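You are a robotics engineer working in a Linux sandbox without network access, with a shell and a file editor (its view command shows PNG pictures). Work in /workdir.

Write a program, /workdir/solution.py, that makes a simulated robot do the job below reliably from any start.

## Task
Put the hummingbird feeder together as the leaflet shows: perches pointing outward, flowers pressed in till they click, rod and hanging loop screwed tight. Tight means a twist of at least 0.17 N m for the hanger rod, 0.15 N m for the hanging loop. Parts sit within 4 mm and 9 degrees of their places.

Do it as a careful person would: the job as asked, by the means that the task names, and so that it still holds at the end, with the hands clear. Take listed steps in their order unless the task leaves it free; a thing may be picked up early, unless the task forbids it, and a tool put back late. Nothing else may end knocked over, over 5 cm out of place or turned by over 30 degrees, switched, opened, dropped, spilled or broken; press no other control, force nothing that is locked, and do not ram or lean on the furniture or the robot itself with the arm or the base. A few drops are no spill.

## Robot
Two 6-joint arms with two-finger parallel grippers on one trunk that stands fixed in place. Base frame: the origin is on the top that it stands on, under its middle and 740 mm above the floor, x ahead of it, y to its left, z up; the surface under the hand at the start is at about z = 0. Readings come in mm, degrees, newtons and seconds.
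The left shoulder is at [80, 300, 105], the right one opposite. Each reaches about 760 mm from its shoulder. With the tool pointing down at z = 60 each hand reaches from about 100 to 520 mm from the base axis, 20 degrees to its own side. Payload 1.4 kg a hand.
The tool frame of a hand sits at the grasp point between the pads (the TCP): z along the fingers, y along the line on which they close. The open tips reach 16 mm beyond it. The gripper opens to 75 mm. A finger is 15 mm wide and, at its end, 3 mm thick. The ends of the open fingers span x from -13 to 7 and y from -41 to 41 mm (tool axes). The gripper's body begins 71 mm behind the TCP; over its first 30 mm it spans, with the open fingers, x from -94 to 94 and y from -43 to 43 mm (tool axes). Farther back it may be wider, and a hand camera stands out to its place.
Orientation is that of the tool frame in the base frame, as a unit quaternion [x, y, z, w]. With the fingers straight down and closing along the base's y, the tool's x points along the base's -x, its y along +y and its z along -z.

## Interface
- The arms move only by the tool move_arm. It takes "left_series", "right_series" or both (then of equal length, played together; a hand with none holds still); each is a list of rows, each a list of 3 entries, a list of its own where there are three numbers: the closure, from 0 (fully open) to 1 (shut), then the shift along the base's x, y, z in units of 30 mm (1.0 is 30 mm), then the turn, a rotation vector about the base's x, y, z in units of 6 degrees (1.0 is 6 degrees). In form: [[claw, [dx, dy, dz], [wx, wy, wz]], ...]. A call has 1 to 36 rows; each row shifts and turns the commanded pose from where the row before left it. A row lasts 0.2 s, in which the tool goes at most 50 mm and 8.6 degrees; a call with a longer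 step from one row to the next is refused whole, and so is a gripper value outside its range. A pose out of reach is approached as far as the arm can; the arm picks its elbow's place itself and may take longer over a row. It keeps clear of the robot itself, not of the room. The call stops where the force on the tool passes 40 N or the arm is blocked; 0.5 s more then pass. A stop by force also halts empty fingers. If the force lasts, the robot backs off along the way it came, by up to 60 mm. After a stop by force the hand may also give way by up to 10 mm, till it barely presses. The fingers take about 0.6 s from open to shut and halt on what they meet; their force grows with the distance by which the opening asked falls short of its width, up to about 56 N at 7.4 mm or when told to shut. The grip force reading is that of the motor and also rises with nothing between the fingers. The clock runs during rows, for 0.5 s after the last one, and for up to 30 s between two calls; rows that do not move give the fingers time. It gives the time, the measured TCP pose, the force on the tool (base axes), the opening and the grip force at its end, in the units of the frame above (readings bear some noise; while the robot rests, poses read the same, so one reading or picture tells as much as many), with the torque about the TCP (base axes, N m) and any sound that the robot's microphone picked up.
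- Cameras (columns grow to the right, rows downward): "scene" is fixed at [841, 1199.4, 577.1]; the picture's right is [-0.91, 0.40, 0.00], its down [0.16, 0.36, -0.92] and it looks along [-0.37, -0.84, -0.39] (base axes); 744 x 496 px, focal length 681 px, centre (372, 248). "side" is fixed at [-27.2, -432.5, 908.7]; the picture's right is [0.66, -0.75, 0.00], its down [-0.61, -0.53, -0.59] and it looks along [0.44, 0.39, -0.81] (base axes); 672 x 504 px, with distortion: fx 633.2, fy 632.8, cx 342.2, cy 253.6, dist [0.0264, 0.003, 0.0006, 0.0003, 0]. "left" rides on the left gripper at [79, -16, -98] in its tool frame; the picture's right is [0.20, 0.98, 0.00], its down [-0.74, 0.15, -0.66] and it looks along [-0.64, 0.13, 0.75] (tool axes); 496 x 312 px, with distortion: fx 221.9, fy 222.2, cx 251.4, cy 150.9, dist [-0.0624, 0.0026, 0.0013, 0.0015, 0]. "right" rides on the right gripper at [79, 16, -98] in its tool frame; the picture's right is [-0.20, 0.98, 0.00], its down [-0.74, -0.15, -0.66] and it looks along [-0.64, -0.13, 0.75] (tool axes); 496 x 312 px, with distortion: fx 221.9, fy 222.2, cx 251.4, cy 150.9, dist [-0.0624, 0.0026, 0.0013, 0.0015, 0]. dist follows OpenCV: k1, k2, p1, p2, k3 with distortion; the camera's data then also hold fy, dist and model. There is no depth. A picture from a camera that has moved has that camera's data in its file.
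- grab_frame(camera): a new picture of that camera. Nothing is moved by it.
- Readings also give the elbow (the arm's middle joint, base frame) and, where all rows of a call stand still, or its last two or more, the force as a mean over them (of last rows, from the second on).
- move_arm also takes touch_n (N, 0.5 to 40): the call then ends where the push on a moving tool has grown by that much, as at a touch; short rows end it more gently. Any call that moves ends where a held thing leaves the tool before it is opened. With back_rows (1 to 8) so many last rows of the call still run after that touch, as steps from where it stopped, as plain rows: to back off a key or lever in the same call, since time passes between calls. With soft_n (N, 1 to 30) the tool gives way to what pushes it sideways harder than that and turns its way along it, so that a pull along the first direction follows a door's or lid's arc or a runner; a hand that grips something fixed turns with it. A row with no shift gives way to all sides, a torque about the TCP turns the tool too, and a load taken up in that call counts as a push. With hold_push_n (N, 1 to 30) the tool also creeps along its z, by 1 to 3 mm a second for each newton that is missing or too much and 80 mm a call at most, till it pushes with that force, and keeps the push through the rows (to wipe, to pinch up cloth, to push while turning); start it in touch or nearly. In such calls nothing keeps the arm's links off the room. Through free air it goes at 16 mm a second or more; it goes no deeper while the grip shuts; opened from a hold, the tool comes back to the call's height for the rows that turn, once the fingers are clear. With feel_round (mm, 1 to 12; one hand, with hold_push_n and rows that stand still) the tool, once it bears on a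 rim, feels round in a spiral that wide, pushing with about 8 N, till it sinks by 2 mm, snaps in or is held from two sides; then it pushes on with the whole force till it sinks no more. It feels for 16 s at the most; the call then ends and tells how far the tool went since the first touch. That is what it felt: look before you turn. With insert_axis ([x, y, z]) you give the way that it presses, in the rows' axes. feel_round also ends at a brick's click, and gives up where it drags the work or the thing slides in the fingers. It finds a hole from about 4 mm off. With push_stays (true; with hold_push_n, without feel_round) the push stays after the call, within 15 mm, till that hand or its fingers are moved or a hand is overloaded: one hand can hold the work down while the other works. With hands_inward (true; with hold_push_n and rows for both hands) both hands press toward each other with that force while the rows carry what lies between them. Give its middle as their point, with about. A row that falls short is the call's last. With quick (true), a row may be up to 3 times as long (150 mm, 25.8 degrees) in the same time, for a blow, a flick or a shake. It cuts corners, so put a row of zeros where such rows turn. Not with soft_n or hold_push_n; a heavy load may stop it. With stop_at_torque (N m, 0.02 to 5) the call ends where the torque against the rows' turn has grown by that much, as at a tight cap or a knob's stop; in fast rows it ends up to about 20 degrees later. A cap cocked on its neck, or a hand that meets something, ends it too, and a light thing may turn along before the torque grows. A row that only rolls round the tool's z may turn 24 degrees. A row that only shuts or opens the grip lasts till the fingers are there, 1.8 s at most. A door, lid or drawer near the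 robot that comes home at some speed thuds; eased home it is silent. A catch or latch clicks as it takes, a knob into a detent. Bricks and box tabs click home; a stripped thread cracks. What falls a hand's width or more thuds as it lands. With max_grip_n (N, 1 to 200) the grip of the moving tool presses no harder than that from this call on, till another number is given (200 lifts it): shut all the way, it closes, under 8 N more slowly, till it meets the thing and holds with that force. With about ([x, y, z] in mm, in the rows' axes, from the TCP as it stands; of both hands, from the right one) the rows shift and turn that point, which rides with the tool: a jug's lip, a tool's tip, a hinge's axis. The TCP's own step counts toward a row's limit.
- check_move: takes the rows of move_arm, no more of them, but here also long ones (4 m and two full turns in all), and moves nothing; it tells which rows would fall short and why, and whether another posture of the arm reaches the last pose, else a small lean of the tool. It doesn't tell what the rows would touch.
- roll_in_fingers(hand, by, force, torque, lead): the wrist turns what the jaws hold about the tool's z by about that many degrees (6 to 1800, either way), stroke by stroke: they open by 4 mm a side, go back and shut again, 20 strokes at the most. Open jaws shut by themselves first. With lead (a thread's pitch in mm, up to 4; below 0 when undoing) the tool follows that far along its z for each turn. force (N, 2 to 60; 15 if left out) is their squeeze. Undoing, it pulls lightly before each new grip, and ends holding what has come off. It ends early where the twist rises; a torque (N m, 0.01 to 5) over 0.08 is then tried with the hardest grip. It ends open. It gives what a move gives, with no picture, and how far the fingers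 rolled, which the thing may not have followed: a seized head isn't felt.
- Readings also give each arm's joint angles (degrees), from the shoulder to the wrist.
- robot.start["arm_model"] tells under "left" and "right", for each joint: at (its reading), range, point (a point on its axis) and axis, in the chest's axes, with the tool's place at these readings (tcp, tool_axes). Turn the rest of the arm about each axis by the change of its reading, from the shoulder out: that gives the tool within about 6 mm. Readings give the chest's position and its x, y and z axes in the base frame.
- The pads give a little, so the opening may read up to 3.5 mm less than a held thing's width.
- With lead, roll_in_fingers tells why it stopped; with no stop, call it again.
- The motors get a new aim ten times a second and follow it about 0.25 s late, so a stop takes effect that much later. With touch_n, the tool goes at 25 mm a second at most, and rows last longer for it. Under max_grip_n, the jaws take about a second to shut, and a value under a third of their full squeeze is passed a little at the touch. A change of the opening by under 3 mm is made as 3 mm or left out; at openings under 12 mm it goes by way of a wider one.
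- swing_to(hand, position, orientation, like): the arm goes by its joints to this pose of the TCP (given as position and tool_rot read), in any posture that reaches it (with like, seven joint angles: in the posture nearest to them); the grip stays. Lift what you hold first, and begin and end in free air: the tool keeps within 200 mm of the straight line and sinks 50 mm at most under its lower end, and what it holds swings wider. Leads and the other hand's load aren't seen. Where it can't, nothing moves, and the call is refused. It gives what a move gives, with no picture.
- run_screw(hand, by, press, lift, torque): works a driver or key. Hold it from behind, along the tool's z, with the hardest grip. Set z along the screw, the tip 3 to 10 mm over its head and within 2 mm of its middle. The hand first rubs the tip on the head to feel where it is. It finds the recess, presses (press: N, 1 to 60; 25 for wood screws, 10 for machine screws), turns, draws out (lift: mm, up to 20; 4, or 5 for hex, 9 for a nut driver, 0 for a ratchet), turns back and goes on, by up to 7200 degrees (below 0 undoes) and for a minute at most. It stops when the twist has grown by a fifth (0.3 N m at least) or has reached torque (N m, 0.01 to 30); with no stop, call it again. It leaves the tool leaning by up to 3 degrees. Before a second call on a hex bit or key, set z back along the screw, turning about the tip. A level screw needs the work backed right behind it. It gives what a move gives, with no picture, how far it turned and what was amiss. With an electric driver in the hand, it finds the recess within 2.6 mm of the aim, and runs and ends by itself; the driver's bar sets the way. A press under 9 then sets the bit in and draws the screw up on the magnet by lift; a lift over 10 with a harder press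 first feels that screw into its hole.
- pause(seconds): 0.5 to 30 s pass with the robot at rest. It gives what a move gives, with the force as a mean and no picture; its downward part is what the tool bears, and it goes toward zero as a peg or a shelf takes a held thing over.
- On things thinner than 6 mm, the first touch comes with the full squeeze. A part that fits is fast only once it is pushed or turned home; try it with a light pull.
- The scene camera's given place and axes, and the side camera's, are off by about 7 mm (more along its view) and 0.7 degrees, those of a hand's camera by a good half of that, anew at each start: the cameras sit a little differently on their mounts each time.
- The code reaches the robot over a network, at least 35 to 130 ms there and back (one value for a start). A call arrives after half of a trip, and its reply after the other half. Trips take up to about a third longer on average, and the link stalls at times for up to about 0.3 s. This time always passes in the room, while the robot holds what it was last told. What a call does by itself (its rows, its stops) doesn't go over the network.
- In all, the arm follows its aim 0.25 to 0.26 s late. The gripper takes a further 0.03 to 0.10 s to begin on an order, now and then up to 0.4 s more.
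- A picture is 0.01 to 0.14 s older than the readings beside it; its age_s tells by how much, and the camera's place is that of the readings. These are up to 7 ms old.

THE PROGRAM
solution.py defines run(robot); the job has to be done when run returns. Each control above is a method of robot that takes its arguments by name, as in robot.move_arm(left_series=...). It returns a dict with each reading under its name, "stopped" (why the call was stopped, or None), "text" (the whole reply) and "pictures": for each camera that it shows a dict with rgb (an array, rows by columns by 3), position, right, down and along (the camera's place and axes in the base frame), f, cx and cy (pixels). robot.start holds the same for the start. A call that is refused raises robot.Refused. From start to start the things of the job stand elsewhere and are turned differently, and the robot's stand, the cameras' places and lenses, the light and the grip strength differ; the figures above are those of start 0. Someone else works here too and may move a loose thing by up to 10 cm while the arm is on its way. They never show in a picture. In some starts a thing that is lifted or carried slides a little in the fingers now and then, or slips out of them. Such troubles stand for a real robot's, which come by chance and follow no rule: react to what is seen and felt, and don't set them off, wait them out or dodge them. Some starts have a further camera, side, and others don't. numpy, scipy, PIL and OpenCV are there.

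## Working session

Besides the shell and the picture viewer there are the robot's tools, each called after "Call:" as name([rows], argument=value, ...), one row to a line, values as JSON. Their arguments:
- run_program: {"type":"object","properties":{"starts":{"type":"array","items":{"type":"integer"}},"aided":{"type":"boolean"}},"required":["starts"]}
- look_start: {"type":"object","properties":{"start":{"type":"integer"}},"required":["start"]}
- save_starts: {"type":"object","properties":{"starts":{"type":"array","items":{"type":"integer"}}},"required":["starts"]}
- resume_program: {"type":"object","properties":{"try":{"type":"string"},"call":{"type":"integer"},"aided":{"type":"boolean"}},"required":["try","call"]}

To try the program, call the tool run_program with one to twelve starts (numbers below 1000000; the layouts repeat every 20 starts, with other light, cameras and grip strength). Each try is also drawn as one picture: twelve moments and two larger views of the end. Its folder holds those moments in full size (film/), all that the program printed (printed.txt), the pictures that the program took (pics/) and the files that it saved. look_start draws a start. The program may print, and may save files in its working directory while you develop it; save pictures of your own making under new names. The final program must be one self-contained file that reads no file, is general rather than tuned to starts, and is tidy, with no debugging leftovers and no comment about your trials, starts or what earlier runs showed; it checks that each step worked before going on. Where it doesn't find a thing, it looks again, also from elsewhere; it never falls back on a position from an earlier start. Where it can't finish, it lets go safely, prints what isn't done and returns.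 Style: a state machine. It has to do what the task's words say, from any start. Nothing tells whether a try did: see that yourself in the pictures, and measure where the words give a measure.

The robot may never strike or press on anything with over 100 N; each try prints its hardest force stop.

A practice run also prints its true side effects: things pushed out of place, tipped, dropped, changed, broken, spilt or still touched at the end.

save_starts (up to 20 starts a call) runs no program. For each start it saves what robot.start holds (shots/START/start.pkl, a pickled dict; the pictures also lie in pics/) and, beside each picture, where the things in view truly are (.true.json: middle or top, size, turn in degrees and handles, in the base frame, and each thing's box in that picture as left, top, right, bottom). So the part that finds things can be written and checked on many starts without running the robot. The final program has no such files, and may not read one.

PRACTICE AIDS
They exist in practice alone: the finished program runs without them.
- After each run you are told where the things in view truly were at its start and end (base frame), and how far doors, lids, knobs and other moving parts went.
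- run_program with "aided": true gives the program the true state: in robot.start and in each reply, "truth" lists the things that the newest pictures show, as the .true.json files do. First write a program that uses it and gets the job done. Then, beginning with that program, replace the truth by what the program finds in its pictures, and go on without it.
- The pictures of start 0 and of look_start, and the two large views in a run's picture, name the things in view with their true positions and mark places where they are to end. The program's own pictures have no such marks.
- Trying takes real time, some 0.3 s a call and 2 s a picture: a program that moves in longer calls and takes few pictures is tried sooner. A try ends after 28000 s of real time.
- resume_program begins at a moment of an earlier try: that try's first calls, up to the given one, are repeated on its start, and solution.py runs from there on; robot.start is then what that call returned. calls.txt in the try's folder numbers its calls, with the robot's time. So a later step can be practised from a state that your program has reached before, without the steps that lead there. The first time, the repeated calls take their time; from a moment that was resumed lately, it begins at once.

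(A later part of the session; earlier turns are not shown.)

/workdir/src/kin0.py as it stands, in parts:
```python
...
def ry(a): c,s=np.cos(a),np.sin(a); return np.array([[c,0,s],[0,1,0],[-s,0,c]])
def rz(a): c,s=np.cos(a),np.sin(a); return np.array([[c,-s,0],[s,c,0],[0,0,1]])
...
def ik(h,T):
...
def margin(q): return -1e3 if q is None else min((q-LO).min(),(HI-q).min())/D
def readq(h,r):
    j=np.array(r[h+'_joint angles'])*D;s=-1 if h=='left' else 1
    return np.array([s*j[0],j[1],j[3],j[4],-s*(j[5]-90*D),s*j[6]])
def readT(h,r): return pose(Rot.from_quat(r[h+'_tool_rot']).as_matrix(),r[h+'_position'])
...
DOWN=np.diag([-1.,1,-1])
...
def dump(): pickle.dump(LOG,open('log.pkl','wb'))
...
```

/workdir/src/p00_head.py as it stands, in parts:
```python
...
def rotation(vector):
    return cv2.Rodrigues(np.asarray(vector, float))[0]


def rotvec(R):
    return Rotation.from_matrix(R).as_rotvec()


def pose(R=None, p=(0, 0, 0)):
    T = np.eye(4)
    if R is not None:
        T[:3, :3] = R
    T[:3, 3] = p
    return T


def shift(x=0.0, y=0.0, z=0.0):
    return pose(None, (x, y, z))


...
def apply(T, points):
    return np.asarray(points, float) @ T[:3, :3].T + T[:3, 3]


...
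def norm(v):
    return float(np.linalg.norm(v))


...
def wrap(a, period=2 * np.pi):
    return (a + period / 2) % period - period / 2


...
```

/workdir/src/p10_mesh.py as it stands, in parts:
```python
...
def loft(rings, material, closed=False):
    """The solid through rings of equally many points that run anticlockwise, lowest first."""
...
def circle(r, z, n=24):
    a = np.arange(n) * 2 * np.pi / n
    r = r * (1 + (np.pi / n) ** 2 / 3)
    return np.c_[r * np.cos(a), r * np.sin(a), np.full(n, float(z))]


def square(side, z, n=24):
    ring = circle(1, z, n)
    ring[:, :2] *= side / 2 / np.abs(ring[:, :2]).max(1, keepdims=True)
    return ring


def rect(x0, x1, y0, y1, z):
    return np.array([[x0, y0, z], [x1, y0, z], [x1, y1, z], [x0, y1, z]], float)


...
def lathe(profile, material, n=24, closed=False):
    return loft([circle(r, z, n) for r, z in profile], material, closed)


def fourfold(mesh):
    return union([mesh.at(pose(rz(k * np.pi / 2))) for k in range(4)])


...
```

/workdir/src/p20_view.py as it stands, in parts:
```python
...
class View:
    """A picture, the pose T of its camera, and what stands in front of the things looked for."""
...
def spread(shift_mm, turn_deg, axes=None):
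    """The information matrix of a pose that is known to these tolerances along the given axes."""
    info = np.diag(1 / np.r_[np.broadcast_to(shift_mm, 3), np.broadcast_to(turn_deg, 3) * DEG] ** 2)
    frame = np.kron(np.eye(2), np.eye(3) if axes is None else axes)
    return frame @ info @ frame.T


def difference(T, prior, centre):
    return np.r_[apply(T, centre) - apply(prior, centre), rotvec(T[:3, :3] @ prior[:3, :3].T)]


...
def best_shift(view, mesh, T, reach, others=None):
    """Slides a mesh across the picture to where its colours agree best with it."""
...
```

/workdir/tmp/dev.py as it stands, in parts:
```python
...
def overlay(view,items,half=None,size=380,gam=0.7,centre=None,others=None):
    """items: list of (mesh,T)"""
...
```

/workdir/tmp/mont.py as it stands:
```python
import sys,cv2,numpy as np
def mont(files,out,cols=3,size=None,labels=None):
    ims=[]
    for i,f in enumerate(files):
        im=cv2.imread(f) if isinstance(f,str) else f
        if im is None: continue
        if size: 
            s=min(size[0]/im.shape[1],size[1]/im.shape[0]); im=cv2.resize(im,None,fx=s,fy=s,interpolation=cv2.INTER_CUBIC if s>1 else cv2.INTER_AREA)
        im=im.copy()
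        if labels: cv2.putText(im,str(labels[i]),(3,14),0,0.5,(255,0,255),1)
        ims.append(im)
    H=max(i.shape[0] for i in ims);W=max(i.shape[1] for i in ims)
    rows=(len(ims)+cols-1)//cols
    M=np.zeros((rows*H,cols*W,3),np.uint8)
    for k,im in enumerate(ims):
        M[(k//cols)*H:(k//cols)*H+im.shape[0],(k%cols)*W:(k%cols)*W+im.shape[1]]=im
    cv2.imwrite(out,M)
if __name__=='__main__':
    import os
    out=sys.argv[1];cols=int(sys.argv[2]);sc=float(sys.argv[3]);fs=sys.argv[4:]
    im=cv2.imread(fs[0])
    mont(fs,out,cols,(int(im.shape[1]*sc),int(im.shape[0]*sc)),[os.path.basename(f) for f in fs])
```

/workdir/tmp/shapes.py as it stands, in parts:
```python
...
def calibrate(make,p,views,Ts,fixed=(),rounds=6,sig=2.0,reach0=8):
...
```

View /workdir/tmp/a.png

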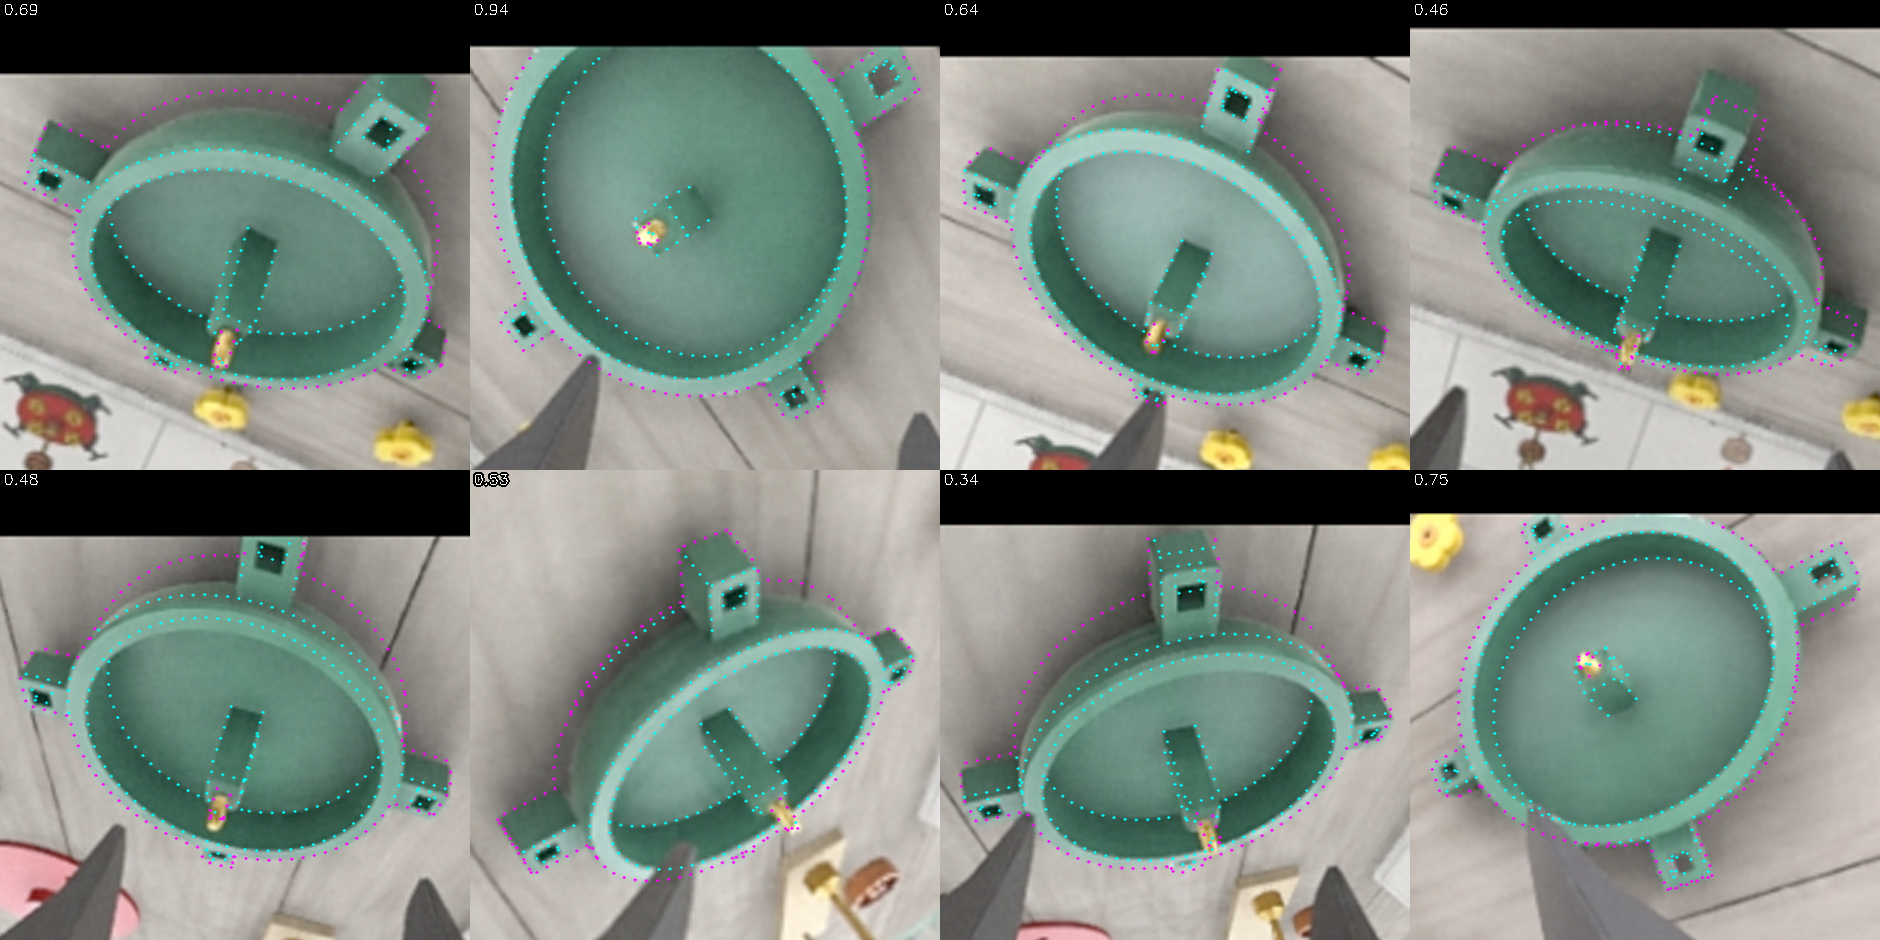

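```bash
cd /workdir; cat > tmp/c4.py <<'EOF'
from shapes import *
sys.path.insert(0,'src');import kin0
def basin2(p):
    bowl=lathe([(p['r0'],0),(p['r1'],8),(p['r2'],16),(p['r3'],24),(p['ro'],p['h']),(p['ri'],p['h']),(p['rf'],p['zf'])],GREEN,48)
    w=p['lw']/2
    lug=loft([rect(60,p['lx'],-w,w,p['lz0']),rect(60,p['lx'],-w,w,p['lz']),rect(p['sx']-p['s']/2,p['sx']+p['s']/2,-p['s']/2,p['s']/2,p['lz']),rect(p['sx']-p['s']/2,p['sx']+p['s']/2,-p['s']/2,p['s']/2,p['lz']-14)],GREEN)
    post=box(-p['pw']/2,p['pw']/2,-p['pw']/2,p['pw']/2,2,p['pz'],GREEN)
    return bowl+fourfold(lug)+post+lathe([(p['sr'],p['pz']-1),(p['sr'],p['top']-.8),(p['sr']-.8,p['top'])],BRASS,12)
B2=dict(r0=54,r1=64,r2=69,r3=71,ro=71.5,h=34.4,ri=63.6,rf=63.6,zf=8.1,lw=17.6,lx=95,lz0=8.3,lz=26.2,sx=86.4,s=8.8,pw=14.1,pz=51.15,sr=2.9,top=68)
if __name__=='__main__':
  p=B2
  for rep in range(2):
    views=[];Ts=[]
    m=basin2(p)
    for s in (0,4,6,10,15,35):
        L=[l for l in pickle.load(open(f'runs/008_start{s}/log.pkl','rb')) if l['tag']=='cal']
        b=[t for l in L for t in l['truth'] if t['name']=='feeder basin'][0]
        T0=pose(rz(b['yaw']*DEG),(b['centre'][0],b['centre'][1],0))
        sc=[]
        for l in L:
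            v=View(l['pic']);T=best_shift(v,m,T0,36);f=fit([v],m,T,spread(15,5),reach=8);sc.append(f.score)
            if f.score>.7 and norm(v.T[:3,3]-T0[:3,3])<300: views.append(v);Ts.append(f.T)
        print(s,np.percentile(sc,[0,10,50,90]))
    print(len(views))
    p,Ts=calibrate(basin2,p,views,Ts,fixed=('lx','top'),rounds=5,sig=3)
  mont([overlay(views[i],[(basin2(p),Ts[i])],size=470) for i in range(0,80,10)],'tmp/a.png',4)
EOF
time python3 tmp/c4.py | grep -v '^ 0\.\|^\['
```

```text
0 [0.78 0.79 0.88 0.94]
4 [0.44 0.75 0.88 0.94]
6 [0.59 0.76 0.89 0.95]
10 [0.49 0.8  0.88 0.95]
15 [0.65 0.72 0.85 0.94]
35 [0.55 0.59 0.84 0.93]
84
r0=54.00(3.00) r1=64.32(0.05) r2=67.03(0.04) r3=69.88(0.03) ro=71.29(0.01) h=34.48(0.06) ri=63.40(0.01) rf=63.91(0.03) zf=7.68(0.08) lw=17.85(0.02) lz0=9.34(0.07) lz=26.30(0.06) sx=86.25(0.02) s=8.52(0.03) pw=14.12(0.03) pz=51.18(0.07) sr=2.85(0.02)
0 [0.74 0.8  0.87 0.94]
4 [0.45 0.76 0.87 0.96]
6 [0.65 0.77 0.88 0.95]
10 [0.61 0.79 0.86 0.94]
15 [0.58 0.71 0.83 0.92]
35 [0.52 0.63 0.83 0.93]
84
r0=54.00(3.00) r1=64.30(0.04) r2=66.17(0.29) r3=69.67(0.03) ro=71.29(0.01) h=34.49(0.05) ri=63.39(0.01) rf=63.92(0.03) zf=7.68(0.08) lw=17.86(0.02) lz0=9.40(0.07) lz=26.32(0.06) sx=86.25(0.02) s=8.51(0.03) pw=14.12(0.03) pz=51.21(0.07) sr=2.82(0.02)
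real	0m30.326s
user	0m57.293s
sys	0m2.716s
```

View /workdir/tmp/a.png

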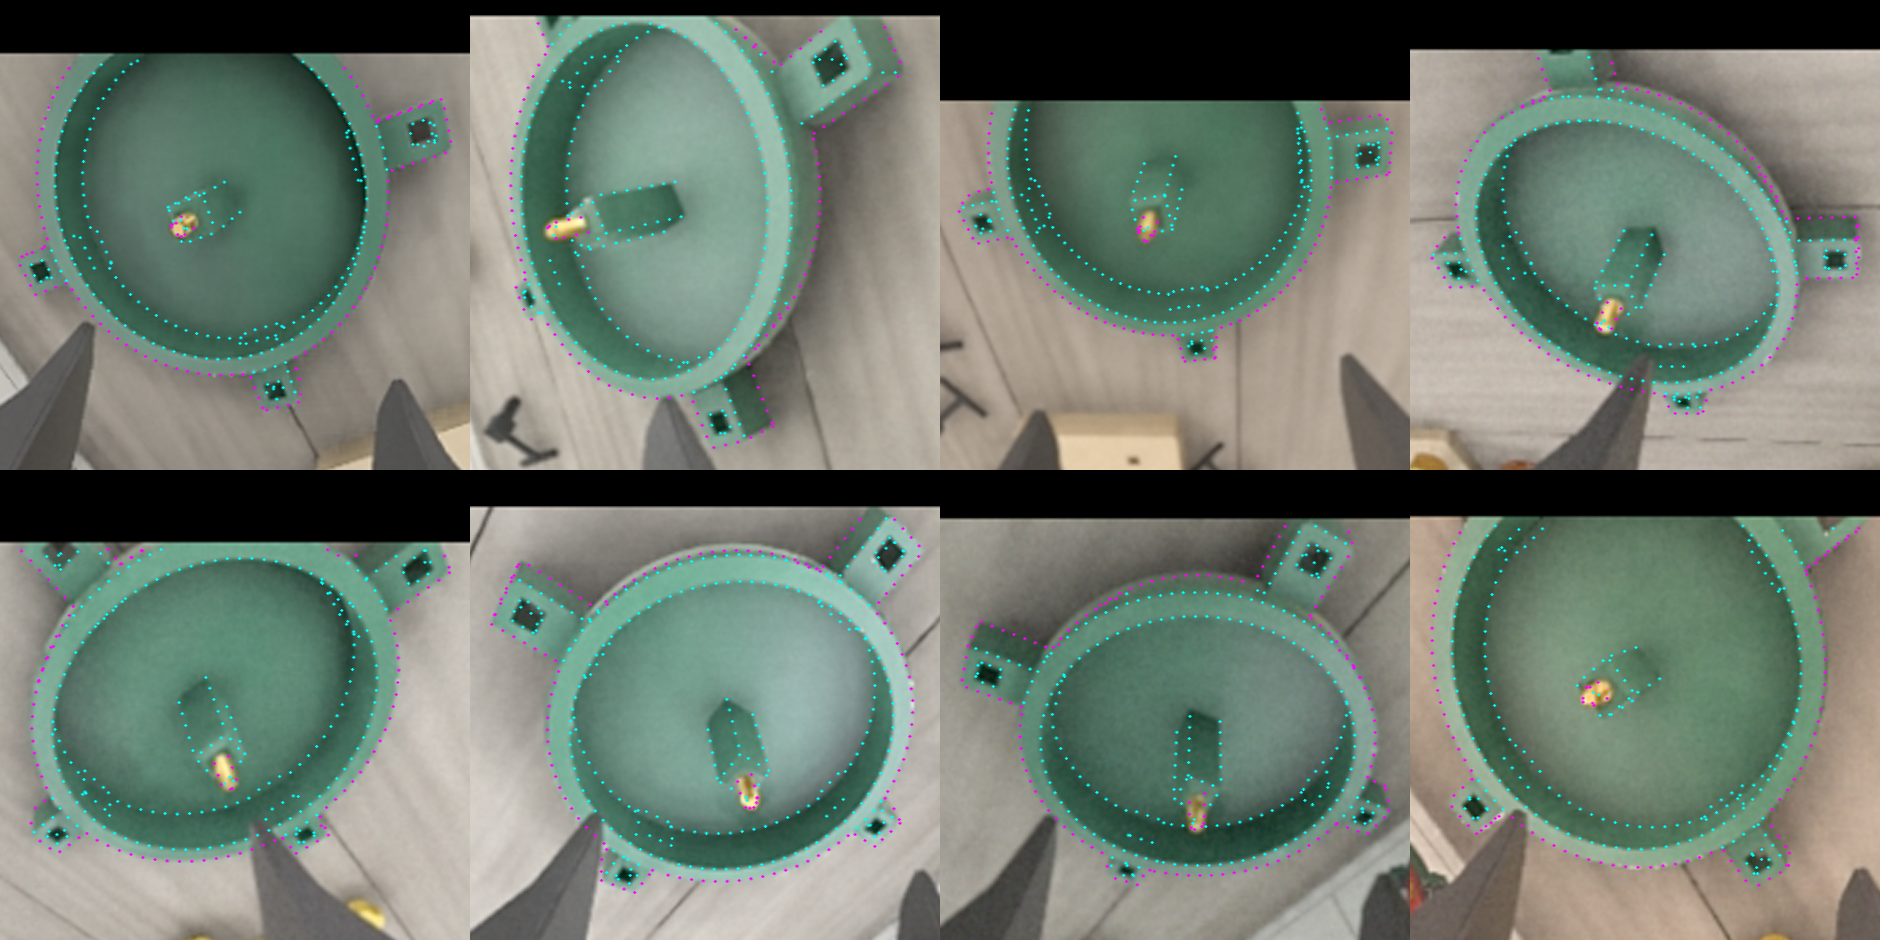

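```bash
cd /workdir; cat > src/p15_parts.py <<'EOF'
# ---------------------------------------------------------------- the parts (mm, each standing on z = 0)
SOCKET_R, SOCKET_Z, PORT_R, RIM_Z = 86.3, 26.3, 50.2, 34.5


def make_basin():
    bowl = lathe([(58, 0), (64.3, 8), (71.3, 29), (71.3, RIM_Z), (63.4, RIM_Z), (63.9, 7.7)], GREEN, 40)
    socket = [rect(SOCKET_R - 4.3, SOCKET_R + 4.3, -4.3, 4.3, z) for z in (SOCKET_Z, 10)]
    lug = loft([rect(65, 95, -8.9, 8.9, z) for z in (9.3, SOCKET_Z)] + socket, GREEN)
    return bowl + fourfold(lug) + box(-7.05, 7.05, -7.05, 7.05, 2, 51.2, GREEN) + lathe([(2.85, 50), (2.85, 67.2), (2, 68)], BRASS, 12)


def make_cover():
    rings = [circle(74.5, 0, 40), circle(74.5, 5.6, 40), circle(16.8, 5.6, 40), circle(16.8, 19.6, 40), square(15.1, 19.6, 40), square(15.1, 0, 40)]
    return loft(rings, RED, True) + fourfold(lathe([(5, 5.1), (5, 5.63)], HOLE, 12).at(shift(PORT_R)))


def make_flower():
    a = np.arange(40) * 9 * DEG
    off = wrap(a, 72 * DEG)
    r = 8.0 * np.cos(off) + np.sqrt(7.5 ** 2 - (8.0 * np.sin(off)) ** 2)
    petals = loft([np.c_[r * np.cos(a), r * np.sin(a), 0 * a + z] for z in (11.4, 19.3)], YELLOW)
    return petals + lathe([(2.7, 0), (4.4, 3), (4.4, 12)], YELLOW, 12) + lathe([(5.5, 18), (5.5, 21)], ORANGE, 12)


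def make_perch():
    peg = loft([rect(-s, s, -s, s, z) for s, z in ((3.35, 0), (4.05, 3.5), (4.05, 17))], BLACK)
    arm = lathe([(2.87, 0), (2.87, 32.3)], BLACK, 10).at(pose(ry(np.pi / 2), (0, 0, 24.9)))
    bar = lathe([(2.85, -21), (2.85, 21)], BLACK, 10).at(pose(rx(np.pi / 2), (32.3, 0, 24.9)))
    return peg + box(-6.7, 6.7, -6.7, 6.7, 16.5, 29.5, BLACK) + arm + bar


def make_moat():
    return lathe([(25, 0), (25, 19.6), (22.5, 19.6), (22.5, 3), (7.3, 3), (7.3, 19.6), (3.4, 19.6), (3.4, 0)], COPPER, 28, True)


def make_rod():
    return lathe([(12.3, 0), (12.3, 14.3), (4, 20.7), (4, 72), (9.3, 72), (9.3, 75.5), (2.8, 75.5), (2.8, 107)], BRASS, 16)


def make_loop():
    a = np.arange(8) * np.pi / 4
    ring = lathe(list(zip(14.2 + 2.5 * np.cos(a), 2.5 * np.sin(a))), BRASS, 16, True).at(pose(rx(np.pi / 2), (0, 0, 34)))
    return lathe([(3.4, 10), (3.4, 0), (10.3, 0), (10.3, 14), (4, 21)], BRASS, 16) + ring


SHAPES = {"basin": make_basin(), "cover": make_cover(), "flower": make_flower(), "perch": make_perch(),
          "moat": make_moat(), "rod": make_rod(), "loop": make_loop()}


EOF
cat > tmp/k1.py <<'EOF'
from dev import *
sys.path.insert(0,'src');import kin0
m=SHAPES['basin'];OUT={}
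for s in (0,4,6,10,15,35):
    L=[l for l in pickle.load(open(f'runs/008_start{s}/log.pkl','rb')) if l['tag']=='cal']
    b=[t for l in L for t in l['truth'] if t['name']=='feeder basin'][0]
    T0=pose(rz(b['yaw']*DEG),(b['centre'][0],b['centre'][1],0))
    rows=[]
    for l in L:
        v=View(l['pic']);T=best_shift(v,m,T0,36);f=fit([v],m,T,spread(25,8),reach=16,most=500)
        f=fit([v],m,f.T,spread(25,8),reach=4,most=500)
        h=l['h']
        rows.append(dict(h=h,q=kin0.readq(h,l['r']),qc=kin0.ik(h,l['cmd']),T=kin0.readT(h,l['r']),C=v.T,B=f.T,info=f.info,score=f.score,seen=f.seen,F=np.r_[l['r'][h+'_wrist_force'],l['r'][h+'_ft_torque']]))
    OUT[s]=(T0,rows)
pickle.dump(OUT,open('tmp/k1.pkl','wb'))
EOF
time python3 tmp/k1.py
cat > tmp/k2.py <<'EOF'
from dev import *
sys.path.insert(0,'src');import kin0
from scipy.optimize import least_squares
OUT=pickle.load(open('tmp/k1.pkl','rb'))
cen=np.array([0,0,34.])
def se3(x): return pose(rotation(x[3:]*DEG),x[:3])
def lever(h,q):
    # gravity torque proxies per joint: mass at tool, mass at forearm
    out=[]
    def pts(q):
        T=kin0.fk(h,q);a,b,c,d,e,f=q
        E=kin0.BASE[h]+rz(a)@(np.array([20,0,105.])+ry(b)@[0,0,264.]);W=E+rz(a)@ry(b+c)@[-60,0,245.]
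        return 0.9*apply(T,[-35,0,-100])[2]+1.2*W[2]+1.5*E[2]
    return np.array([(pts(q)-pts(q+1e-4*e))/1e-4 for e in np.eye(6)])*9.81e-3
for s,(T0,rows) in OUT.items():
  for h in ('left','right'):
    R=[r for r in rows if r['h']==h and r['score']>.62 and r['seen']>250]
    X0=inv(R[0]['T'])@R[0]['C']
    G=[lever(h,r['q']) for r in R]
    Ls=[np.linalg.cholesky(np.linalg.inv(np.linalg.inv(r['info'])+np.linalg.inv(spread(.3,.15)))).T for r in R]
    def res(x,mode,raw=False):
        out=[]
        B=pose(rz(x[2]*DEG)@T0[:3,:3],T0[:3,3]+[x[0],x[1],0])
        for r,g,Lc in zip(R,G,Ls):
            dq=x[9:15]*DEG
            if mode>=1: dq=dq+x[15:21]*g*DEG
            if mode>=2: dq=dq+x[21:27]*np.tanh(g/.1)*DEG
            if mode>=3: dq=dq+x[27:33]*np.tanh((r['qc']-r['q'])/(.1*DEG))*DEG
            C=kin0.fk(h,r['q']+dq)@X0@se3(x[3:9])
            d=difference(r['C']@inv(C)@B,r['B'],cen)
            out.append(d*np.r_[1,1,1,[1/DEG]*3] if raw else Lc@d)
        if raw: return np.array(out)
        return np.r_[np.concatenate(out),x[:3]/.3,x[3:6]/4,x[6:9]/.4,x[9:15]/3,x[15:21]/np.array([1,.3,.3,1,1,2]),x[21:]/1]
    print(s,h,len(R),'raw',np.sqrt((res(np.zeros(33),0,True)**2).mean(0)))
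    for mode in (0,1,2,3):
        o=least_squares(res,np.zeros(33),args=(mode,),loss='soft_l1',f_scale=2)
        print('  ',mode,round(o.cost),np.median(np.abs(res(o.x,mode,True)),0)*1.48,'' if mode<3 else '\n     cam %s off %s\n     sag %s bl %s dir %s'%(o.x[3:9],o.x[9:15],o.x[15:21],o.x[21:27],o.x[27:]))
EOF
time python3 tmp/k2.py
```

```text
0 left 22 raw [2.53 5.04 3.01 1.02 0.84 2.63]
   0 110 [0.59 0.59 0.66 0.14 0.13 0.16] 
   1 94 [0.57 0.73 0.55 0.17 0.14 0.14] 
   2 85 [0.4  0.6  0.62 0.14 0.2  0.12] 
   3 78 [0.43 0.53 0.5  0.13 0.17 0.11] 
     cam [ 2.52  0.06 -0.37 -0.04 -0.02 -0.15] off [-0.45 -0.67  0.3  -0.14  1.37 -2.69]
     sag [-0.    0.05 -0.03  0.42  0.03  0.1 ] bl [ 0.   -0.01  0.03 -0.06  0.19  0.07] dir [-0.03 -0.02  0.   -0.03  0.01  0.01]
0 right 22 raw [4.82 8.3  5.32 0.93 2.47 2.56]
   0 140 [0.61 0.79 0.72 0.15 0.27 0.2 ] 
   1 126 [0.65 0.69 0.57 0.17 0.22 0.18] 
   2 119 [0.75 0.57 0.59 0.19 0.19 0.19] 
   3 108 [0.58 0.67 0.54 0.17 0.17 0.12] 
     cam [ 4.58  2.62  0.61  0.02 -0.3  -0.3 ] off [-0.43 -1.17 -0.85  2.75 -0.22  3.69]
     sag [-0.    0.03  0.16  0.26  0.25  0.03] bl [-0.    0.91 -0.09 -1.57  0.1   0.08] dir [-0.05 -0.02 -0.01 -0.02  0.02 -0.09]
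4 left 20 raw [5.71 7.96 3.2  0.95 0.88 3.22]
   0 158 [0.83 0.6  0.86 0.19 0.25 0.18] 
   1 140 [0.68 0.65 0.65 0.23 0.24 0.21] 
   2 138 [0.83 0.58 0.63 0.24 0.23 0.21] 
   3 88 [0.39 0.62 0.54 0.2  0.33 0.14] 
     cam [ 2.5  -1.57 -0.59  0.07  0.3   0.11] off [-0.22 -0.45 -0.6   0.28  1.28 -3.12]
     sag [-0.    0.05  0.11  0.42  0.1   0.17] bl [-0.   -0.05 -0.07  0.09  0.24 -0.14] dir [-0.11 -0.08 -0.05 -0.02  0.03 -0.02]
4 right 22 raw [13.   19.8   8.11  2.6   4.33  2.44]
   0 302 [0.57 0.78 0.52 0.33 0.27 0.18] 
   1 272 [0.69 0.72 0.37 0.25 0.32 0.14] 
   2 265 [0.62 0.87 0.33 0.21 0.27 0.14] 
   3 253 [0.78 0.73 0.31 0.22 0.35 0.13] 
     cam [-1.53  0.15  5.31  0.56  0.11  0.2 ] off [ 0.93 -0.74 -1.67 -4.74 -1.54  2.42]
     sag [-0.    0.09  0.3   0.1   0.42 -0.09] bl [-0.   -0.08 -0.18 -0.01  0.07  0.1 ] dir [-0.07 -0.01 -0.04 -0.02 -0.07 -0.07]
6 left 20 raw [7.29 4.5  5.35 1.18 0.82 1.67]
   0 271 [1.15 0.57 1.28 0.32 0.7  0.19] 
   1 228 [0.96 0.57 1.1  0.24 0.57 0.2 ] 
   2 204 [0.56 0.63 0.95 0.21 0.45 0.17] 
   3 182 [0.64 0.36 0.7  0.18 0.48 0.15] 
     cam [-1.72 -0.52 -4.51 -0.42 -0.25 -0.19] off [ 0.08 -0.86  0.45 -1.55 -1.31 -1.29]
     sag [-0.    0.09  0.13  0.07 -0.48 -0.07] bl [ 0.   -0.09  0.05  0.3   0.21  0.05] dir [-0.03 -0.04  0.01 -0.    0.07  0.02]
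6 right 22 raw [4.01 2.96 2.7  0.64 0.44 1.42]
   0 242 [0.46 0.81 0.95 0.45 0.64 0.24] 
   1 203 [0.41 0.73 0.57 0.43 0.5  0.23] 
   2 201 [0.44 0.84 0.56 0.43 0.45 0.26] 
   3 178 [0.57 0.36 0.61 0.44 0.42 0.16] 
     cam [-0.5   2.37 -2.2  -0.3  -0.28 -0.18] off [-0.28 -0.89  1.83 -0.3   0.57  1.78]
     sag [-0.    0.11 -0.24  0.37 -0.51 -0.06] bl [-0.   -0.1   0.2   0.03  0.21 -0.11] dir [-0.13 -0.05  0.01  0.01 -0.05 -0.1 ]
10 left 21 raw [ 9.19 22.3  14.86  3.38  2.49  0.93]
   0 261 [1.11 0.95 0.84 0.16 0.07 0.17] 
   1 229 [0.84 0.98 0.84 0.25 0.15 0.18] 
   2 224 [0.79 1.08 0.97 0.23 0.18 0.15] 
   3 183 [0.62 0.51 0.69 0.26 0.22 0.12] 
     cam [ 4.12 -5.22 -3.45  0.12 -0.06 -0.12] off [ 0.76  0.79 -1.76  2.07  0.2   1.38]
     sag [-0.   -0.03  0.19  0.34 -0.13  0.11] bl [-0.    0.14 -0.19  2.    0.17  0.11] dir [-0.12 -0.05 -0.01 -0.04 -0.03 -0.07]
10 right 22 raw [5.46 5.68 6.06 1.22 0.89 0.57]
   0 242 [0.76 1.06 0.62 0.37 0.51 0.25] 
   1 225 [0.69 1.16 0.85 0.37 0.46 0.2 ] 
   2 211 [0.51 1.43 0.82 0.32 0.51 0.18] 
   3 175 [0.37 0.85 0.77 0.4  0.52 0.13] 
     cam [-1.6   2.17  1.7  -0.05 -0.12 -0.06] off [-0.91 -0.52  1.25  0.9   2.39 -0.55]
     sag [-0.    0.06 -0.13  0.23 -0.31 -0.1 ] bl [ 0.   -0.16  0.14 -1.5   0.23  0.11] dir [-0.1  -0.05  0.02  0.   -0.01 -0.08]
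15 left 21 raw [6.3  8.94 5.76 1.34 1.42 0.48]
   0 207 [0.75 0.91 0.71 0.28 0.36 0.2 ] 
   1 182 [0.6  0.69 0.68 0.3  0.4  0.18] 
   2 175 [0.41 0.9  0.56 0.26 0.35 0.15] 
   3 147 [0.22 0.83 0.72 0.27 0.47 0.17] 
     cam [-3.28 -0.4  -1.87 -0.15 -0.08  0.03] off [ 0.94  0.15 -0.37  1.63 -0.79  0.39]
     sag [-0.    0.05  0.01  0.86 -0.52  0.09] bl [ 0.    0.02 -0.04 -0.08  0.36 -0.3 ] dir [-0.09 -0.04 -0.    0.    0.05 -0.08]
15 right 22 raw [ 7.62 14.46 11.54  3.86  1.49  1.49]
   0 262 [0.69 0.97 0.49 0.38 0.45 0.17] 
   1 258 [0.74 1.06 0.55 0.36 0.4  0.16] 
   2 255 [0.75 0.95 0.57 0.39 0.38 0.15] 
   3 218 [0.54 0.74 0.61 0.37 0.41 0.12] 
     cam [ 2.54 -1.31  0.53 -0.15  0.03 -0.02] off [ 1.1   0.54 -0.11  1.81 -3.81  1.11]
     sag [ 0.   -0.01 -0.03  0.35 -0.65  0.02] bl [-0.    0.06 -0.01 -0.1   0.07 -0.13] dir [-0.14 -0.06 -0.05  0.01 -0.1  -0.09]
35 left 22 raw [5.09 9.58 7.63 1.37 1.5  0.38]
   0 213 [1.06 0.86 0.66 0.31 0.35 0.24] 
   1 200 [0.71 0.93 0.67 0.32 0.34 0.22] 
   2 191 [0.56 0.65 0.78 0.35 0.26 0.24] 
   3 139 [0.55 0.71 0.63 0.25 0.26 0.18] 
     cam [ 0.14  0.02 -0.36 -0.07  0.19  0.17] off [ 0.94  0.28 -0.14  0.66 -0.85  0.46]
     sag [-0.    0.03 -0.    0.3  -0.71  0.09] bl [-0.    0.03 -0.02  0.89  0.26 -0.21] dir [-0.12 -0.09  0.01  0.01  0.   -0.08]
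35 right 20 raw [11.26 13.7  15.85  4.15  1.57  1.17]
   0 233 [0.71 0.74 0.51 0.4  0.29 0.17] 
   1 219 [0.81 0.71 0.62 0.41 0.3  0.16] 
   2 206 [0.57 0.74 0.67 0.38 0.26 0.18] 
   3 153 [0.58 0.68 0.37 0.33 0.41 0.23] 
     cam [-0.68 -1.85  9.16  0.2  -0.08 -0.03] off [ 1.03  1.18 -2.35  2.22 -3.92  0.7 ]
     sag [ 0.   -0.03  0.25  0.31 -0.26 -0.  ] bl [ 0.    0.13 -0.24 -0.09  0.09  0.11] dir [-0.19 -0.12 -0.09 -0.04 -0.06 -0.03]
real	0m13.460s
user	0m25.517s
sys	0m0.989s

real	0m55.135s
user	0m55.224s
sys	0m0.052s
```

```bash
cd /workdir; cat > tmp/k3.py <<'EOF'
from dev import *
sys.path.insert(0,'src');import kin0
def jac(h,q):
    T=kin0.fk(h,q);return np.stack([np.r_[(U[:3,3]-T[:3,3])/1000,rotvec(U[:3,:3]@T[:3,:3].T)]/1e-4 for U in [kin0.fk(h,q+1e-4*e) for e in np.eye(6)]],1)
for s in (0,4):
    P=pickle.load(open(f'runs/008_start{s}/pu.pkl','rb'))
    for h,cmd,r in P[:27]:
        q=kin0.readq(h,r);qc=kin0.ik(h,cmd);F=np.array(r.get(h+'_mean force',r[h+'_wrist_force']));M=np.array(r[h+'_ft_torque'])
        print(s,h,'cz %5.1f'%cmd[2,3],np.array(r[h+'_position'])-cmd[:3,3],'dq',(qc-q)/DEG,'F',F,'tau',-jac(h,q).T@np.r_[F,M],r['stopped'] and 'STOP')
EOF
python3 tmp/k3.py | cut -c1-200
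```

```text
0 left cz  25.0 [2.8 3.3 5.6] dq [ 0.55  0.68  0.72 -0.31 -0.2   0.55] F [ 0.43 -0.17  1.01] tau [ 0.1   0.21  0.13 -0.1   0.04  0.04] None
0 left cz  18.0 [2.6 3.6 6.4] dq [ 0.45  0.89  0.78 -0.47 -0.2   0.55] F [ 0.45 -0.09  1.18] tau [ 0.14  0.27  0.19 -0.08  0.09  0.01] None
0 left cz  12.0 [2.3 3.5 6.5] dq [ 0.45  0.74  0.87 -0.61 -0.2   0.55] F [0.62 0.04 1.26] tau [ 0.16  0.31  0.26 -0.04  0.15  0.04] None
0 left cz   6.0 [ 2.2  3.8 12. ] dq [ 0.45  1.32  1.52 -1.75 -0.2   0.55] F [0.88 1.21 7.97] tau [ 0.19  2.11  1.93 -0.04  0.06  0.04] None
0 left cz   0.0 [ 2.4  3.6 17.8] dq [ 0.45  1.94  2.25 -3.09 -0.2   0.55] F [ 1.    2.35 13.22] tau [ 0.15  3.46  3.24 -0.06  0.08  0.07] None
0 left cz  -6.0 [ 2.2  3.6 23.5] dq [ 0.35  2.68  2.75 -4.23 -0.1   0.45] F [ 1.45  2.06 17.48] tau [ 0.32  4.52  3.97 -0.29  0.13  0.05] None
0 left cz -12.0 [ 2.3  3.7 29.2] dq [ 0.35  3.54  3.12 -5.26 -0.1   0.45] F [ 1.05  1.77 20.74] tau [ 0.21  5.28  4.46 -0.51  0.11  0.05] None
0 left cz -18.0 [ 2.2  3.4 34.7] dq [ 0.35  4.34  3.56 -6.3  -0.1   0.45] F [ 1.27  1.44 24.75] tau [ 0.31  6.24  5.1  -0.76  0.14  0.03] None
0 left cz -24.0 [ 1.9  1.6 39.4] dq [ 0.35  5.07  3.77 -7.54 -0.1   0.45] F [ 0.89  0.73 27.51] tau [ 0.16  6.83  5.32 -1.08  0.08  0.09] None
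0 left cz  25.0 [-0.2  2.   6.5] dq [ 0.21  0.8   0.6  -0.73 -0.65  0.34] F [ 0.01 -0.17  1.65] tau [-0.03  0.45  0.44  0.1  -0.02  0.03] None
0 left cz  18.0 [-0.4  2.5  6.5] dq [ 0.21  0.79  0.55 -0.66 -0.65  0.34] F [0.29 0.14 1.54] tau [0.09 0.43 0.49 0.14 0.03 0.01] None
0 left cz  12.0 [-0.7  1.5  6.9] dq [ 0.11  0.99  0.73 -1.24 -0.65  0.34] F [ 0.01 -2.29  5.28] tau [0.03 1.42 0.87 0.07 0.04 0.06] None
0 left cz   6.0 [-0.8  1.5 12.5] dq [ 0.11  1.93  1.28 -2.54 -0.65  0.24] F [-0.06 -6.23 12.36] tau [0.11 3.33 1.82 0.08 0.09 0.07] None
0 left cz   0.0 [-0.8  1.5 18.4] dq [ 0.11  3.13  1.49 -3.55 -0.55  0.24] F [-0.67 -9.8  17.86] tau [ 0.01  4.75  2.36 -0.01  0.07  0.06] None
0 left cz  -6.0 [-0.9  1.1 22.7] dq [ 0.11  4.08  1.78 -4.68 -0.55  0.24] F [ -1.55 -14.91  23.33] tau [-0.2   6.    2.29 -0.45 -0.02  0.1 ] None
0 left cz -12.0 [-0.9  0.6 26.3] dq [ 0.11  4.97  2.03 -5.82 -0.55  0.24] F [ -1.8  -17.81  27.53] tau [-0.14  7.06  2.61 -0.52  0.04  0.05] None
0 left cz -18.0 [ 0.7  2.4 36.9] dq [ 0.21  7.01  2.24 -6.78 -0.25  0.44] F [ -2.45 -21.91  32.68] tau [-0.13  8.66  3.3  -0.37  0.17  0.04] STOP
0 left cz  25.0 [2.2 1.7 5.8] dq [-0.05  0.86  0.69 -0.64  0.76 -0.46] F [-0.3   0.28  1.15] tau [-0.11  0.28  0.21 -0.06 -0.09 -0.06] None
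0 left cz  18.0 [2.7 2.4 5.4] dq [-0.05  0.63  0.83 -0.64  0.76 -0.46] F [-0.38  0.06  0.96] tau [-0.1   0.25  0.13 -0.07 -0.06 -0.06] None
0 left cz  12.0 [2.7 2.4 5.9] dq [-0.05  0.72  0.82 -0.73  0.76 -0.46] F [-0.46  0.07  1.48] tau [-0.11  0.37  0.2  -0.12 -0.11 -0.09] None
0 left cz   6.0 [ 2.2  2.5 11.5] dq [ 0.05  1.35  1.28 -1.71  0.26 -0.46] F [ 1.05 -0.13  4.83] tau [ 0.29  1.32  0.98 -0.16 -0.17 -0.06] None
0 left cz   0.0 [ 1.2  2.4 17.3] dq [ 0.25  2.    1.6  -2.69 -0.44 -0.46] F [ 2.34 -0.78  8.61] tau [ 0.7   2.35  1.67 -0.31 -0.3  -0.1 ] None
0 left cz  -6.0 [ 1.2  2.3 22.9] dq [ 0.55  2.58  1.9  -3.66 -1.04 -0.46] F [ 3.93 -1.52 11.97] tau [ 1.26  3.28  2.32 -0.42 -0.33 -0.14] None
0 left cz -12.0 [ 1.3  2.4 28.3] dq [ 0.85  3.28  2.27 -4.63 -1.54 -0.46] F [ 4.8  -2.52 15.57] tau [ 1.56  4.29  2.89 -0.6  -0.48 -0.14] None
0 left cz -18.0 [ 1.5  2.3 33.8] dq [ 1.25  4.01  2.5  -5.5  -2.14 -0.56] F [ 5.98 -3.05 18.95] tau [ 1.94  5.21  3.55 -0.71 -0.55 -0.18] None
0 left cz -24.0 [ 2.   2.2 39.3] dq [ 1.45  4.57  2.91 -6.66 -2.54 -0.66] F [ 6.58 -4.76 21.94] tau [ 2.24  5.89  3.65 -1.13 -0.61 -0.24] None
0 right cz  25.0 [-0.1 -3.2  2. ] dq [ 0.15 -0.42  1.12 -0.61  0.   -0.65] F [0.09 0.07 1.12] tau [-0.03  0.26  0.18 -0.08 -0.03 -0.  ] None
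4 left cz  25.0 [2.7 1.5 6.7] dq [ 0.45  0.98  0.62 -0.71 -0.    0.75] F [0.32 0.04 1.04] tau [ 0.08  0.27  0.23 -0.02  0.04  0.02] None
4 left cz  18.0 [2.7 1.6 6.3] dq [ 0.45  0.89  0.58 -0.67 -0.    0.75] F [ 0.27 -0.09  1.15] tau [ 0.06  0.24  0.16 -0.1   0.02  0.03] None
4 left cz  12.0 [2.7 1.5 6.1] dq [ 0.35  0.94  0.57 -0.61 -0.    0.65] F [ 0.49 -0.16  0.88] tau [ 0.13  0.18  0.1  -0.09  0.06  0.03] None
4 left cz   6.0 [2.3 1.9 5.9] dq [ 0.35  0.92  0.52 -0.55 -0.    0.65] F [ 0.34 -0.03  1.16] tau [ 0.1   0.28  0.2  -0.06  0.07  0.01] None
4 left cz   0.0 [2.2 2.4 5.6] dq [ 0.35  0.74  0.65 -0.59 -0.    0.65] F [ 0.46 -0.1   1.34] tau [ 0.13  0.32  0.21 -0.08  0.09  0.02] None
4 left cz  -6.0 [2.5 3.9 5.9] dq [ 0.35  0.58  0.85 -0.63 -0.    0.65] F [0.39 0.1  1.15] tau [ 0.09  0.27  0.22 -0.05  0.06  0.03] None
4 left cz -12.0 [2.2 3.5 5.5] dq [ 0.25  0.64  0.72 -0.56 -0.    0.55] F [0.31 0.18 1.17] tau [ 0.04  0.29  0.26 -0.03  0.02  0.05] None
4 left cz -18.0 [2.1 3.3 5.4] dq [ 0.25  0.74  0.66 -0.6  -0.    0.55] F [ 0.27 -0.04  1.08] tau [ 0.03  0.24  0.15 -0.08  0.02  0.06] None
4 left cz -24.0 [1.9 3.6 5.7] dq [ 0.25  0.77  0.67 -0.54 -0.    0.45] F [ 0.43 -0.04  1.37] tau [ 0.06  0.34  0.23 -0.06  0.08  0.08] None
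4 left cz  25.0 [0.4 1.4 4.8] dq [ 0.11  0.7   0.4  -0.43 -0.25  0.34] F [0.28 0.02 1.53] tau [0.07 0.46 0.5  0.16 0.06 0.06] None
4 left cz  18.0 [0.6 0.8 5.2] dq [ 0.21  0.89  0.35 -0.76 -0.25  0.34] F [ 0.27 -0.16  1.33] tau [ 0.12  0.36  0.34  0.07  0.06 -0.  ] None
4 left cz  12.0 [0.5 1.9 5. ] dq [ 0.11  0.59  0.53 -0.64 -0.25  0.34] F [-0.07  0.2   1.48] tau [-0.06  0.47  0.54  0.2  -0.04  0.01] None
4 left cz   6.0 [0.4 1.6 4.1] dq [ 0.11  0.63  0.38 -0.54 -0.25  0.34] F [ 0.3  -0.15  1.42] tau [0.08 0.4  0.37 0.1  0.04 0.04] None
4 left cz   0.0 [0.9 2.4 6.1] dq [ 0.21  0.73  0.69 -0.85 -0.25  0.34] F [-0.03 -0.1   1.55] tau [-0.01  0.43  0.41  0.11  0.02  0.01] None
4 left cz  -6.0 [0.6 3.2 5.7] dq [ 0.11  0.58  0.78 -0.88 -0.15  0.24] F [0.06 0.14 1.26] tau [0.02 0.39 0.42 0.15 0.02 0.  ] None
4 left cz -12.0 [0.8 3.3 7. ] dq [ 0.11  0.87  0.83 -1.12 -0.15  0.24] F [0.17 0.03 1.32] tau [0.04 0.37 0.37 0.11 0.   0.01] None
4 left cz -18.0 [1.2 0.9 5.7] dq [ 0.21  1.01  0.64 -1.58 -0.15  0.24] F [-0.35 -0.43  5.52] tau [-0.04  0.87  0.67 -0.28  0.02 -0.02] None
4 left cz -24.0 [ 1.3  0.8 11.3] dq [ 0.21  2.1   1.23 -3.25 -0.15  0.24] F [-0.72 -1.34 11.55] tau [-0.11  1.93  1.4  -0.53  0.02  0.01] None
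4 left cz  25.0 [2.1 1.5 5.6] dq [-0.15  0.86  0.59 -0.44  0.76 -0.26] F [-0.18  0.02  1.33] tau [-0.09  0.35  0.22 -0.08 -0.06 -0.02] None
4 left cz  18.0 [1.9 1.5 4.6] dq [-0.15  0.83  0.43 -0.34  0.76 -0.26] F [-0.19  0.05  1.25] tau [-0.06  0.33  0.21 -0.07 -0.09 -0.04] None
4 left cz  12.0 [1.6 0.6 4.1] dq [-0.15  0.82  0.22 -0.33  0.76 -0.26] F [-0.24  0.17  1.22] tau [-0.07  0.3   0.2  -0.08 -0.09 -0.07] None
4 left cz   6.0 [1.6 1.6 4.8] dq [-0.15  0.85  0.38 -0.31  0.76 -0.36] F [0.02 0.2  1.05] tau [ 0.01  0.28  0.23 -0.03 -0.06 -0.06] None
4 left cz   0.0 [1.8 1.2 5.1] dq [-0.15  0.9   0.4  -0.49  0.76 -0.36] F [-0.18  0.01  1.07] tau [-0.04  0.21  0.09 -0.13 -0.11 -0.08] None
4 left cz  -6.0 [2.1 2.1 4.6] dq [-0.15  0.68  0.6  -0.46  0.76 -0.36] F [-0.3  -0.01  1.12] tau [-0.1   0.26  0.12 -0.11 -0.13 -0.05] None
4 left cz -12.0 [2.1 2.2 4.9] dq [-0.15  0.78  0.57 -0.43  0.76 -0.36] F [-0.4   0.07  1.07] tau [-0.1   0.25  0.11 -0.1  -0.07 -0.08] None
4 left cz -18.0 [2.3 2.6 4.6] dq [-0.15  0.71  0.6  -0.4   0.76 -0.36] F [-0.33 -0.03  1.34] tau [-0.05  0.31  0.13 -0.13 -0.14 -0.11] None
4 left cz -24.0 [1.6 1.9 5. ] dq [-0.15  0.87  0.41 -0.56  0.76 -0.36] F [-0.2   0.38  1.14] tau [-0.06  0.29  0.22 -0.05 -0.1  -0.09] None
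```

```bash
cd /workdir; cat > tmp/lay.py <<'EOF'
import json,glob,numpy as np
def layout(s):
    out=[]
    for f in glob.glob(f'/workdir/shots/{s}/pics/*.true.json'):
        for t in json.load(open(f))['things']:
            if not any(t['name']==o['name'] and t['centre']==o['centre'] for o in out): out.append(t)
    return out
if __name__=='__main__':
  for s in range(20):
    L=layout(s);g=lambda n:[t for t in L if n in t['name']]
    f=lambda t:'%d,%d'%tuple(t['centre'][:2])
    dl=lambda t:int(np.hypot(t['centre'][0]-60,t['centre'][1]-300));dr=lambda t:int(np.hypot(t['centre'][0]-60,t['centre'][1]+300))
    b=g('basin')[0]
    print(s,'B',f(b),'L%d R%d'%(dl(b),dr(b)),'| P',[dl(t) for t in g('perch')],'F',[dl(t) for t in g('flower')],'| C',[dr(t) for t in g('cover')],'rod',[dr(t) for t in g('rod')],'M',[dr(t) for t in g('moat')],'lp',[dr(t) for t in g('loop')],'leaf',[f(t) for t in g('leaflet')])
EOF
python3 tmp/lay.py
python3 - <<'EOF'
import sys;sys.path.insert(0,'/workdir/src')
from kin0 import *
# max radius for tilt (outward) and height, roll 0 / 90
for f in (0,90):
  print('roll',f)
  for z in (25,45,70,100,140,170,200):
    row=[]
    for t in (-20,0,10,20,30,45,60,80):
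        R=ry(-t*D)@DOWN@rz(f*D)
        ok=[r for r in range(60,800,5) if margin(ik('left',pose(R,(60+r,300,z))))>3]
        row.append('%3d-%3d'%(ok[0],ok[-1]) if ok else '   -   ')
    print(z,row)
EOF
```

```text
0 B 428,37 L452 R498 | P [557, 446, 161, 124] F [268, 302, 442, 215] | C [172] rod [419] M [450] lp [483] leaf ['672,12']
1 B 325,-72 L456 R349 | P [168, 235, 473, 224] F [508, 302, 600, 373] | C [206] rod [410] M [435] lp [181] leaf ['666,-94']
2 B 208,-33 L364 R305 | P [185, 332, 153, 210] F [455, 368, 477, 540] | C [159] rod [362] M [431] lp [295] leaf ['626,-65']
3 B 417,-127 L556 R396 | P [107, 155, 355, 401] F [415, 428, 469, 306] | C [257] rod [410] M [501] lp [229] leaf ['669,-3']
4 B 324,-87 L468 R339 | P [500, 212, 528, 292] F [476, 447, 443, 611] | C [142] rod [410] M [456] lp [500] leaf ['655,-160']
5 B 413,41 L437 R490 | P [140, 427, 279, 254] F [215, 398, 221, 237] | C [262] rod [419] M [403] lp [347] leaf ['668,95']
6 B 300,-100 L466 R312 | P [186, 241, 451, 229] F [517, 424, 437, 328] | C [239] rod [410] M [444] lp [495] leaf ['658,2']
7 B 229,106 L257 R439 | P [227, 279, 147, 474] F [491, 385, 354, 440] | C [211] rod [451] M [459] lp [365] leaf ['644,66']
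8 B 312,68 L342 R446 | P [395, 239, 446, 521] F [403, 429, 473, 228] | C [178] rod [451] M [381] lp [404] leaf []
9 B 377,90 L380 R502 | P [323, 444, 198, 472] F [292, 485, 465, 255] | C [257] rod [451] M [386] lp [461] leaf []
10 B 400,0 L453 R453 | P [406, 286, 289, 443] F [394, 444, 448, 528] | C [211] rod [419] M [480] lp [376] leaf ['672,-31']
11 B 291,-22 L396 R361 | P [390, 211, 467, 100] F [325, 331, 207, 232] | C [193] rod [362] M [364] lp [389] leaf ['588,52']
12 B 349,189 L309 R568 | P [242, 397, 234, 142] F [157, 416, 465, 359] | C [260] rod [432] M [470] lp [378] leaf ['620,158']
13 B 355,-206 L585 R309 | P [493, 539, 339, 261] F [448, 514, 329, 342] | C [186] rod [424] M [463] lp [520] leaf []
14 B 413,6 L459 R467 | P [496, 539, 269, 408] F [438, 240, 406, 301] | C [201] rod [433] M [449] lp [370] leaf ['639,-13']
15 B 369,-38 L457 R405 | P [416, 301, 131, 150] F [221, 194, 359, 379] | C [161] rod [362] M [236] lp [434] leaf ['590,-29']
16 B 416,5 L462 R468 | P [425, 349, 156, 283] F [331, 229, 197, 456] | C [249] rod [419] M [497] lp [504] leaf ['660,-22']
17 B 228,67 L287 R403 | P [386, 230, 371, 393] F [427, 219, 459, 164] | C [189] rod [371] M [260] lp [418] leaf ['604,-73']
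18 B 381,-61 L483 R400 | P [145, 437, 355, 514] F [263, 406, 302, 468] | C [200] rod [410] M [278] lp [504] leaf ['609,-86']
19 B 423,-85 L529 R421 | P [189, 248, 326, 242] F [426, 383, 315, 429] | C [170] rod [410] M [371] lp [440] leaf ['677,-102']
roll 0
25 [' 60-335', ' 60-455', ' 60-505', ' 60-550', ' 60-595', '130-660', '270-715', '360-765']
45 [' 60-315', ' 60-445', ' 60-500', ' 60-540', ' 60-585', '120-655', '185-710', '345-760']
70 [' 60-280', ' 60-425', ' 60-485', ' 60-530', ' 60-575', '105-645', '175-705', '335-760']
100 [' 75-210', ' 60-400', ' 60-465', ' 60-520', ' 60-565', ' 90-635', '160-695', '310-755']
140 ['   -   ', '110-340', ' 85-430', ' 70-495', ' 60-545', ' 90-615', '130-680', '220-750']
170 ['   -   ', '   -   ', '125-390', ' 95-470', ' 75-525', ' 90-600', '125-670', '205-740']
200 ['   -   ', '   -   ', '205-310', '130-435', ' 95-500', ' 90-580', '125-655', '185-730']
roll 90
25 [' 60-360', ' 60-500', ' 60-550', ' 60-595', ' 60-635', ' 60-695', ' 85-740', '105-765']
45 [' 60-335', ' 60-490', ' 60-540', ' 60-585', ' 75-630', '100-690', ' 85-735', '105-770']
70 [' 60-290', ' 60-470', ' 60-530', ' 70-575', ' 90-620', '115-685', '135-735', '105-770']
100 ['   -   ', ' 85-440', ' 75-515', ' 85-565', '100-610', '120-675', '145-725', '155-765']
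140 ['   -   ', '150-380', '115-480', '105-545', '110-590', '130-660', '150-715', '165-765']
170 ['   -   ', '   -   ', '155-440', '125-520', '120-575', '135-645', '150-705', '165-760']
200 ['   -   ', '   -   ', '220-380', '155-490', '135-555', '140-630', '155-695', '165-750']
```

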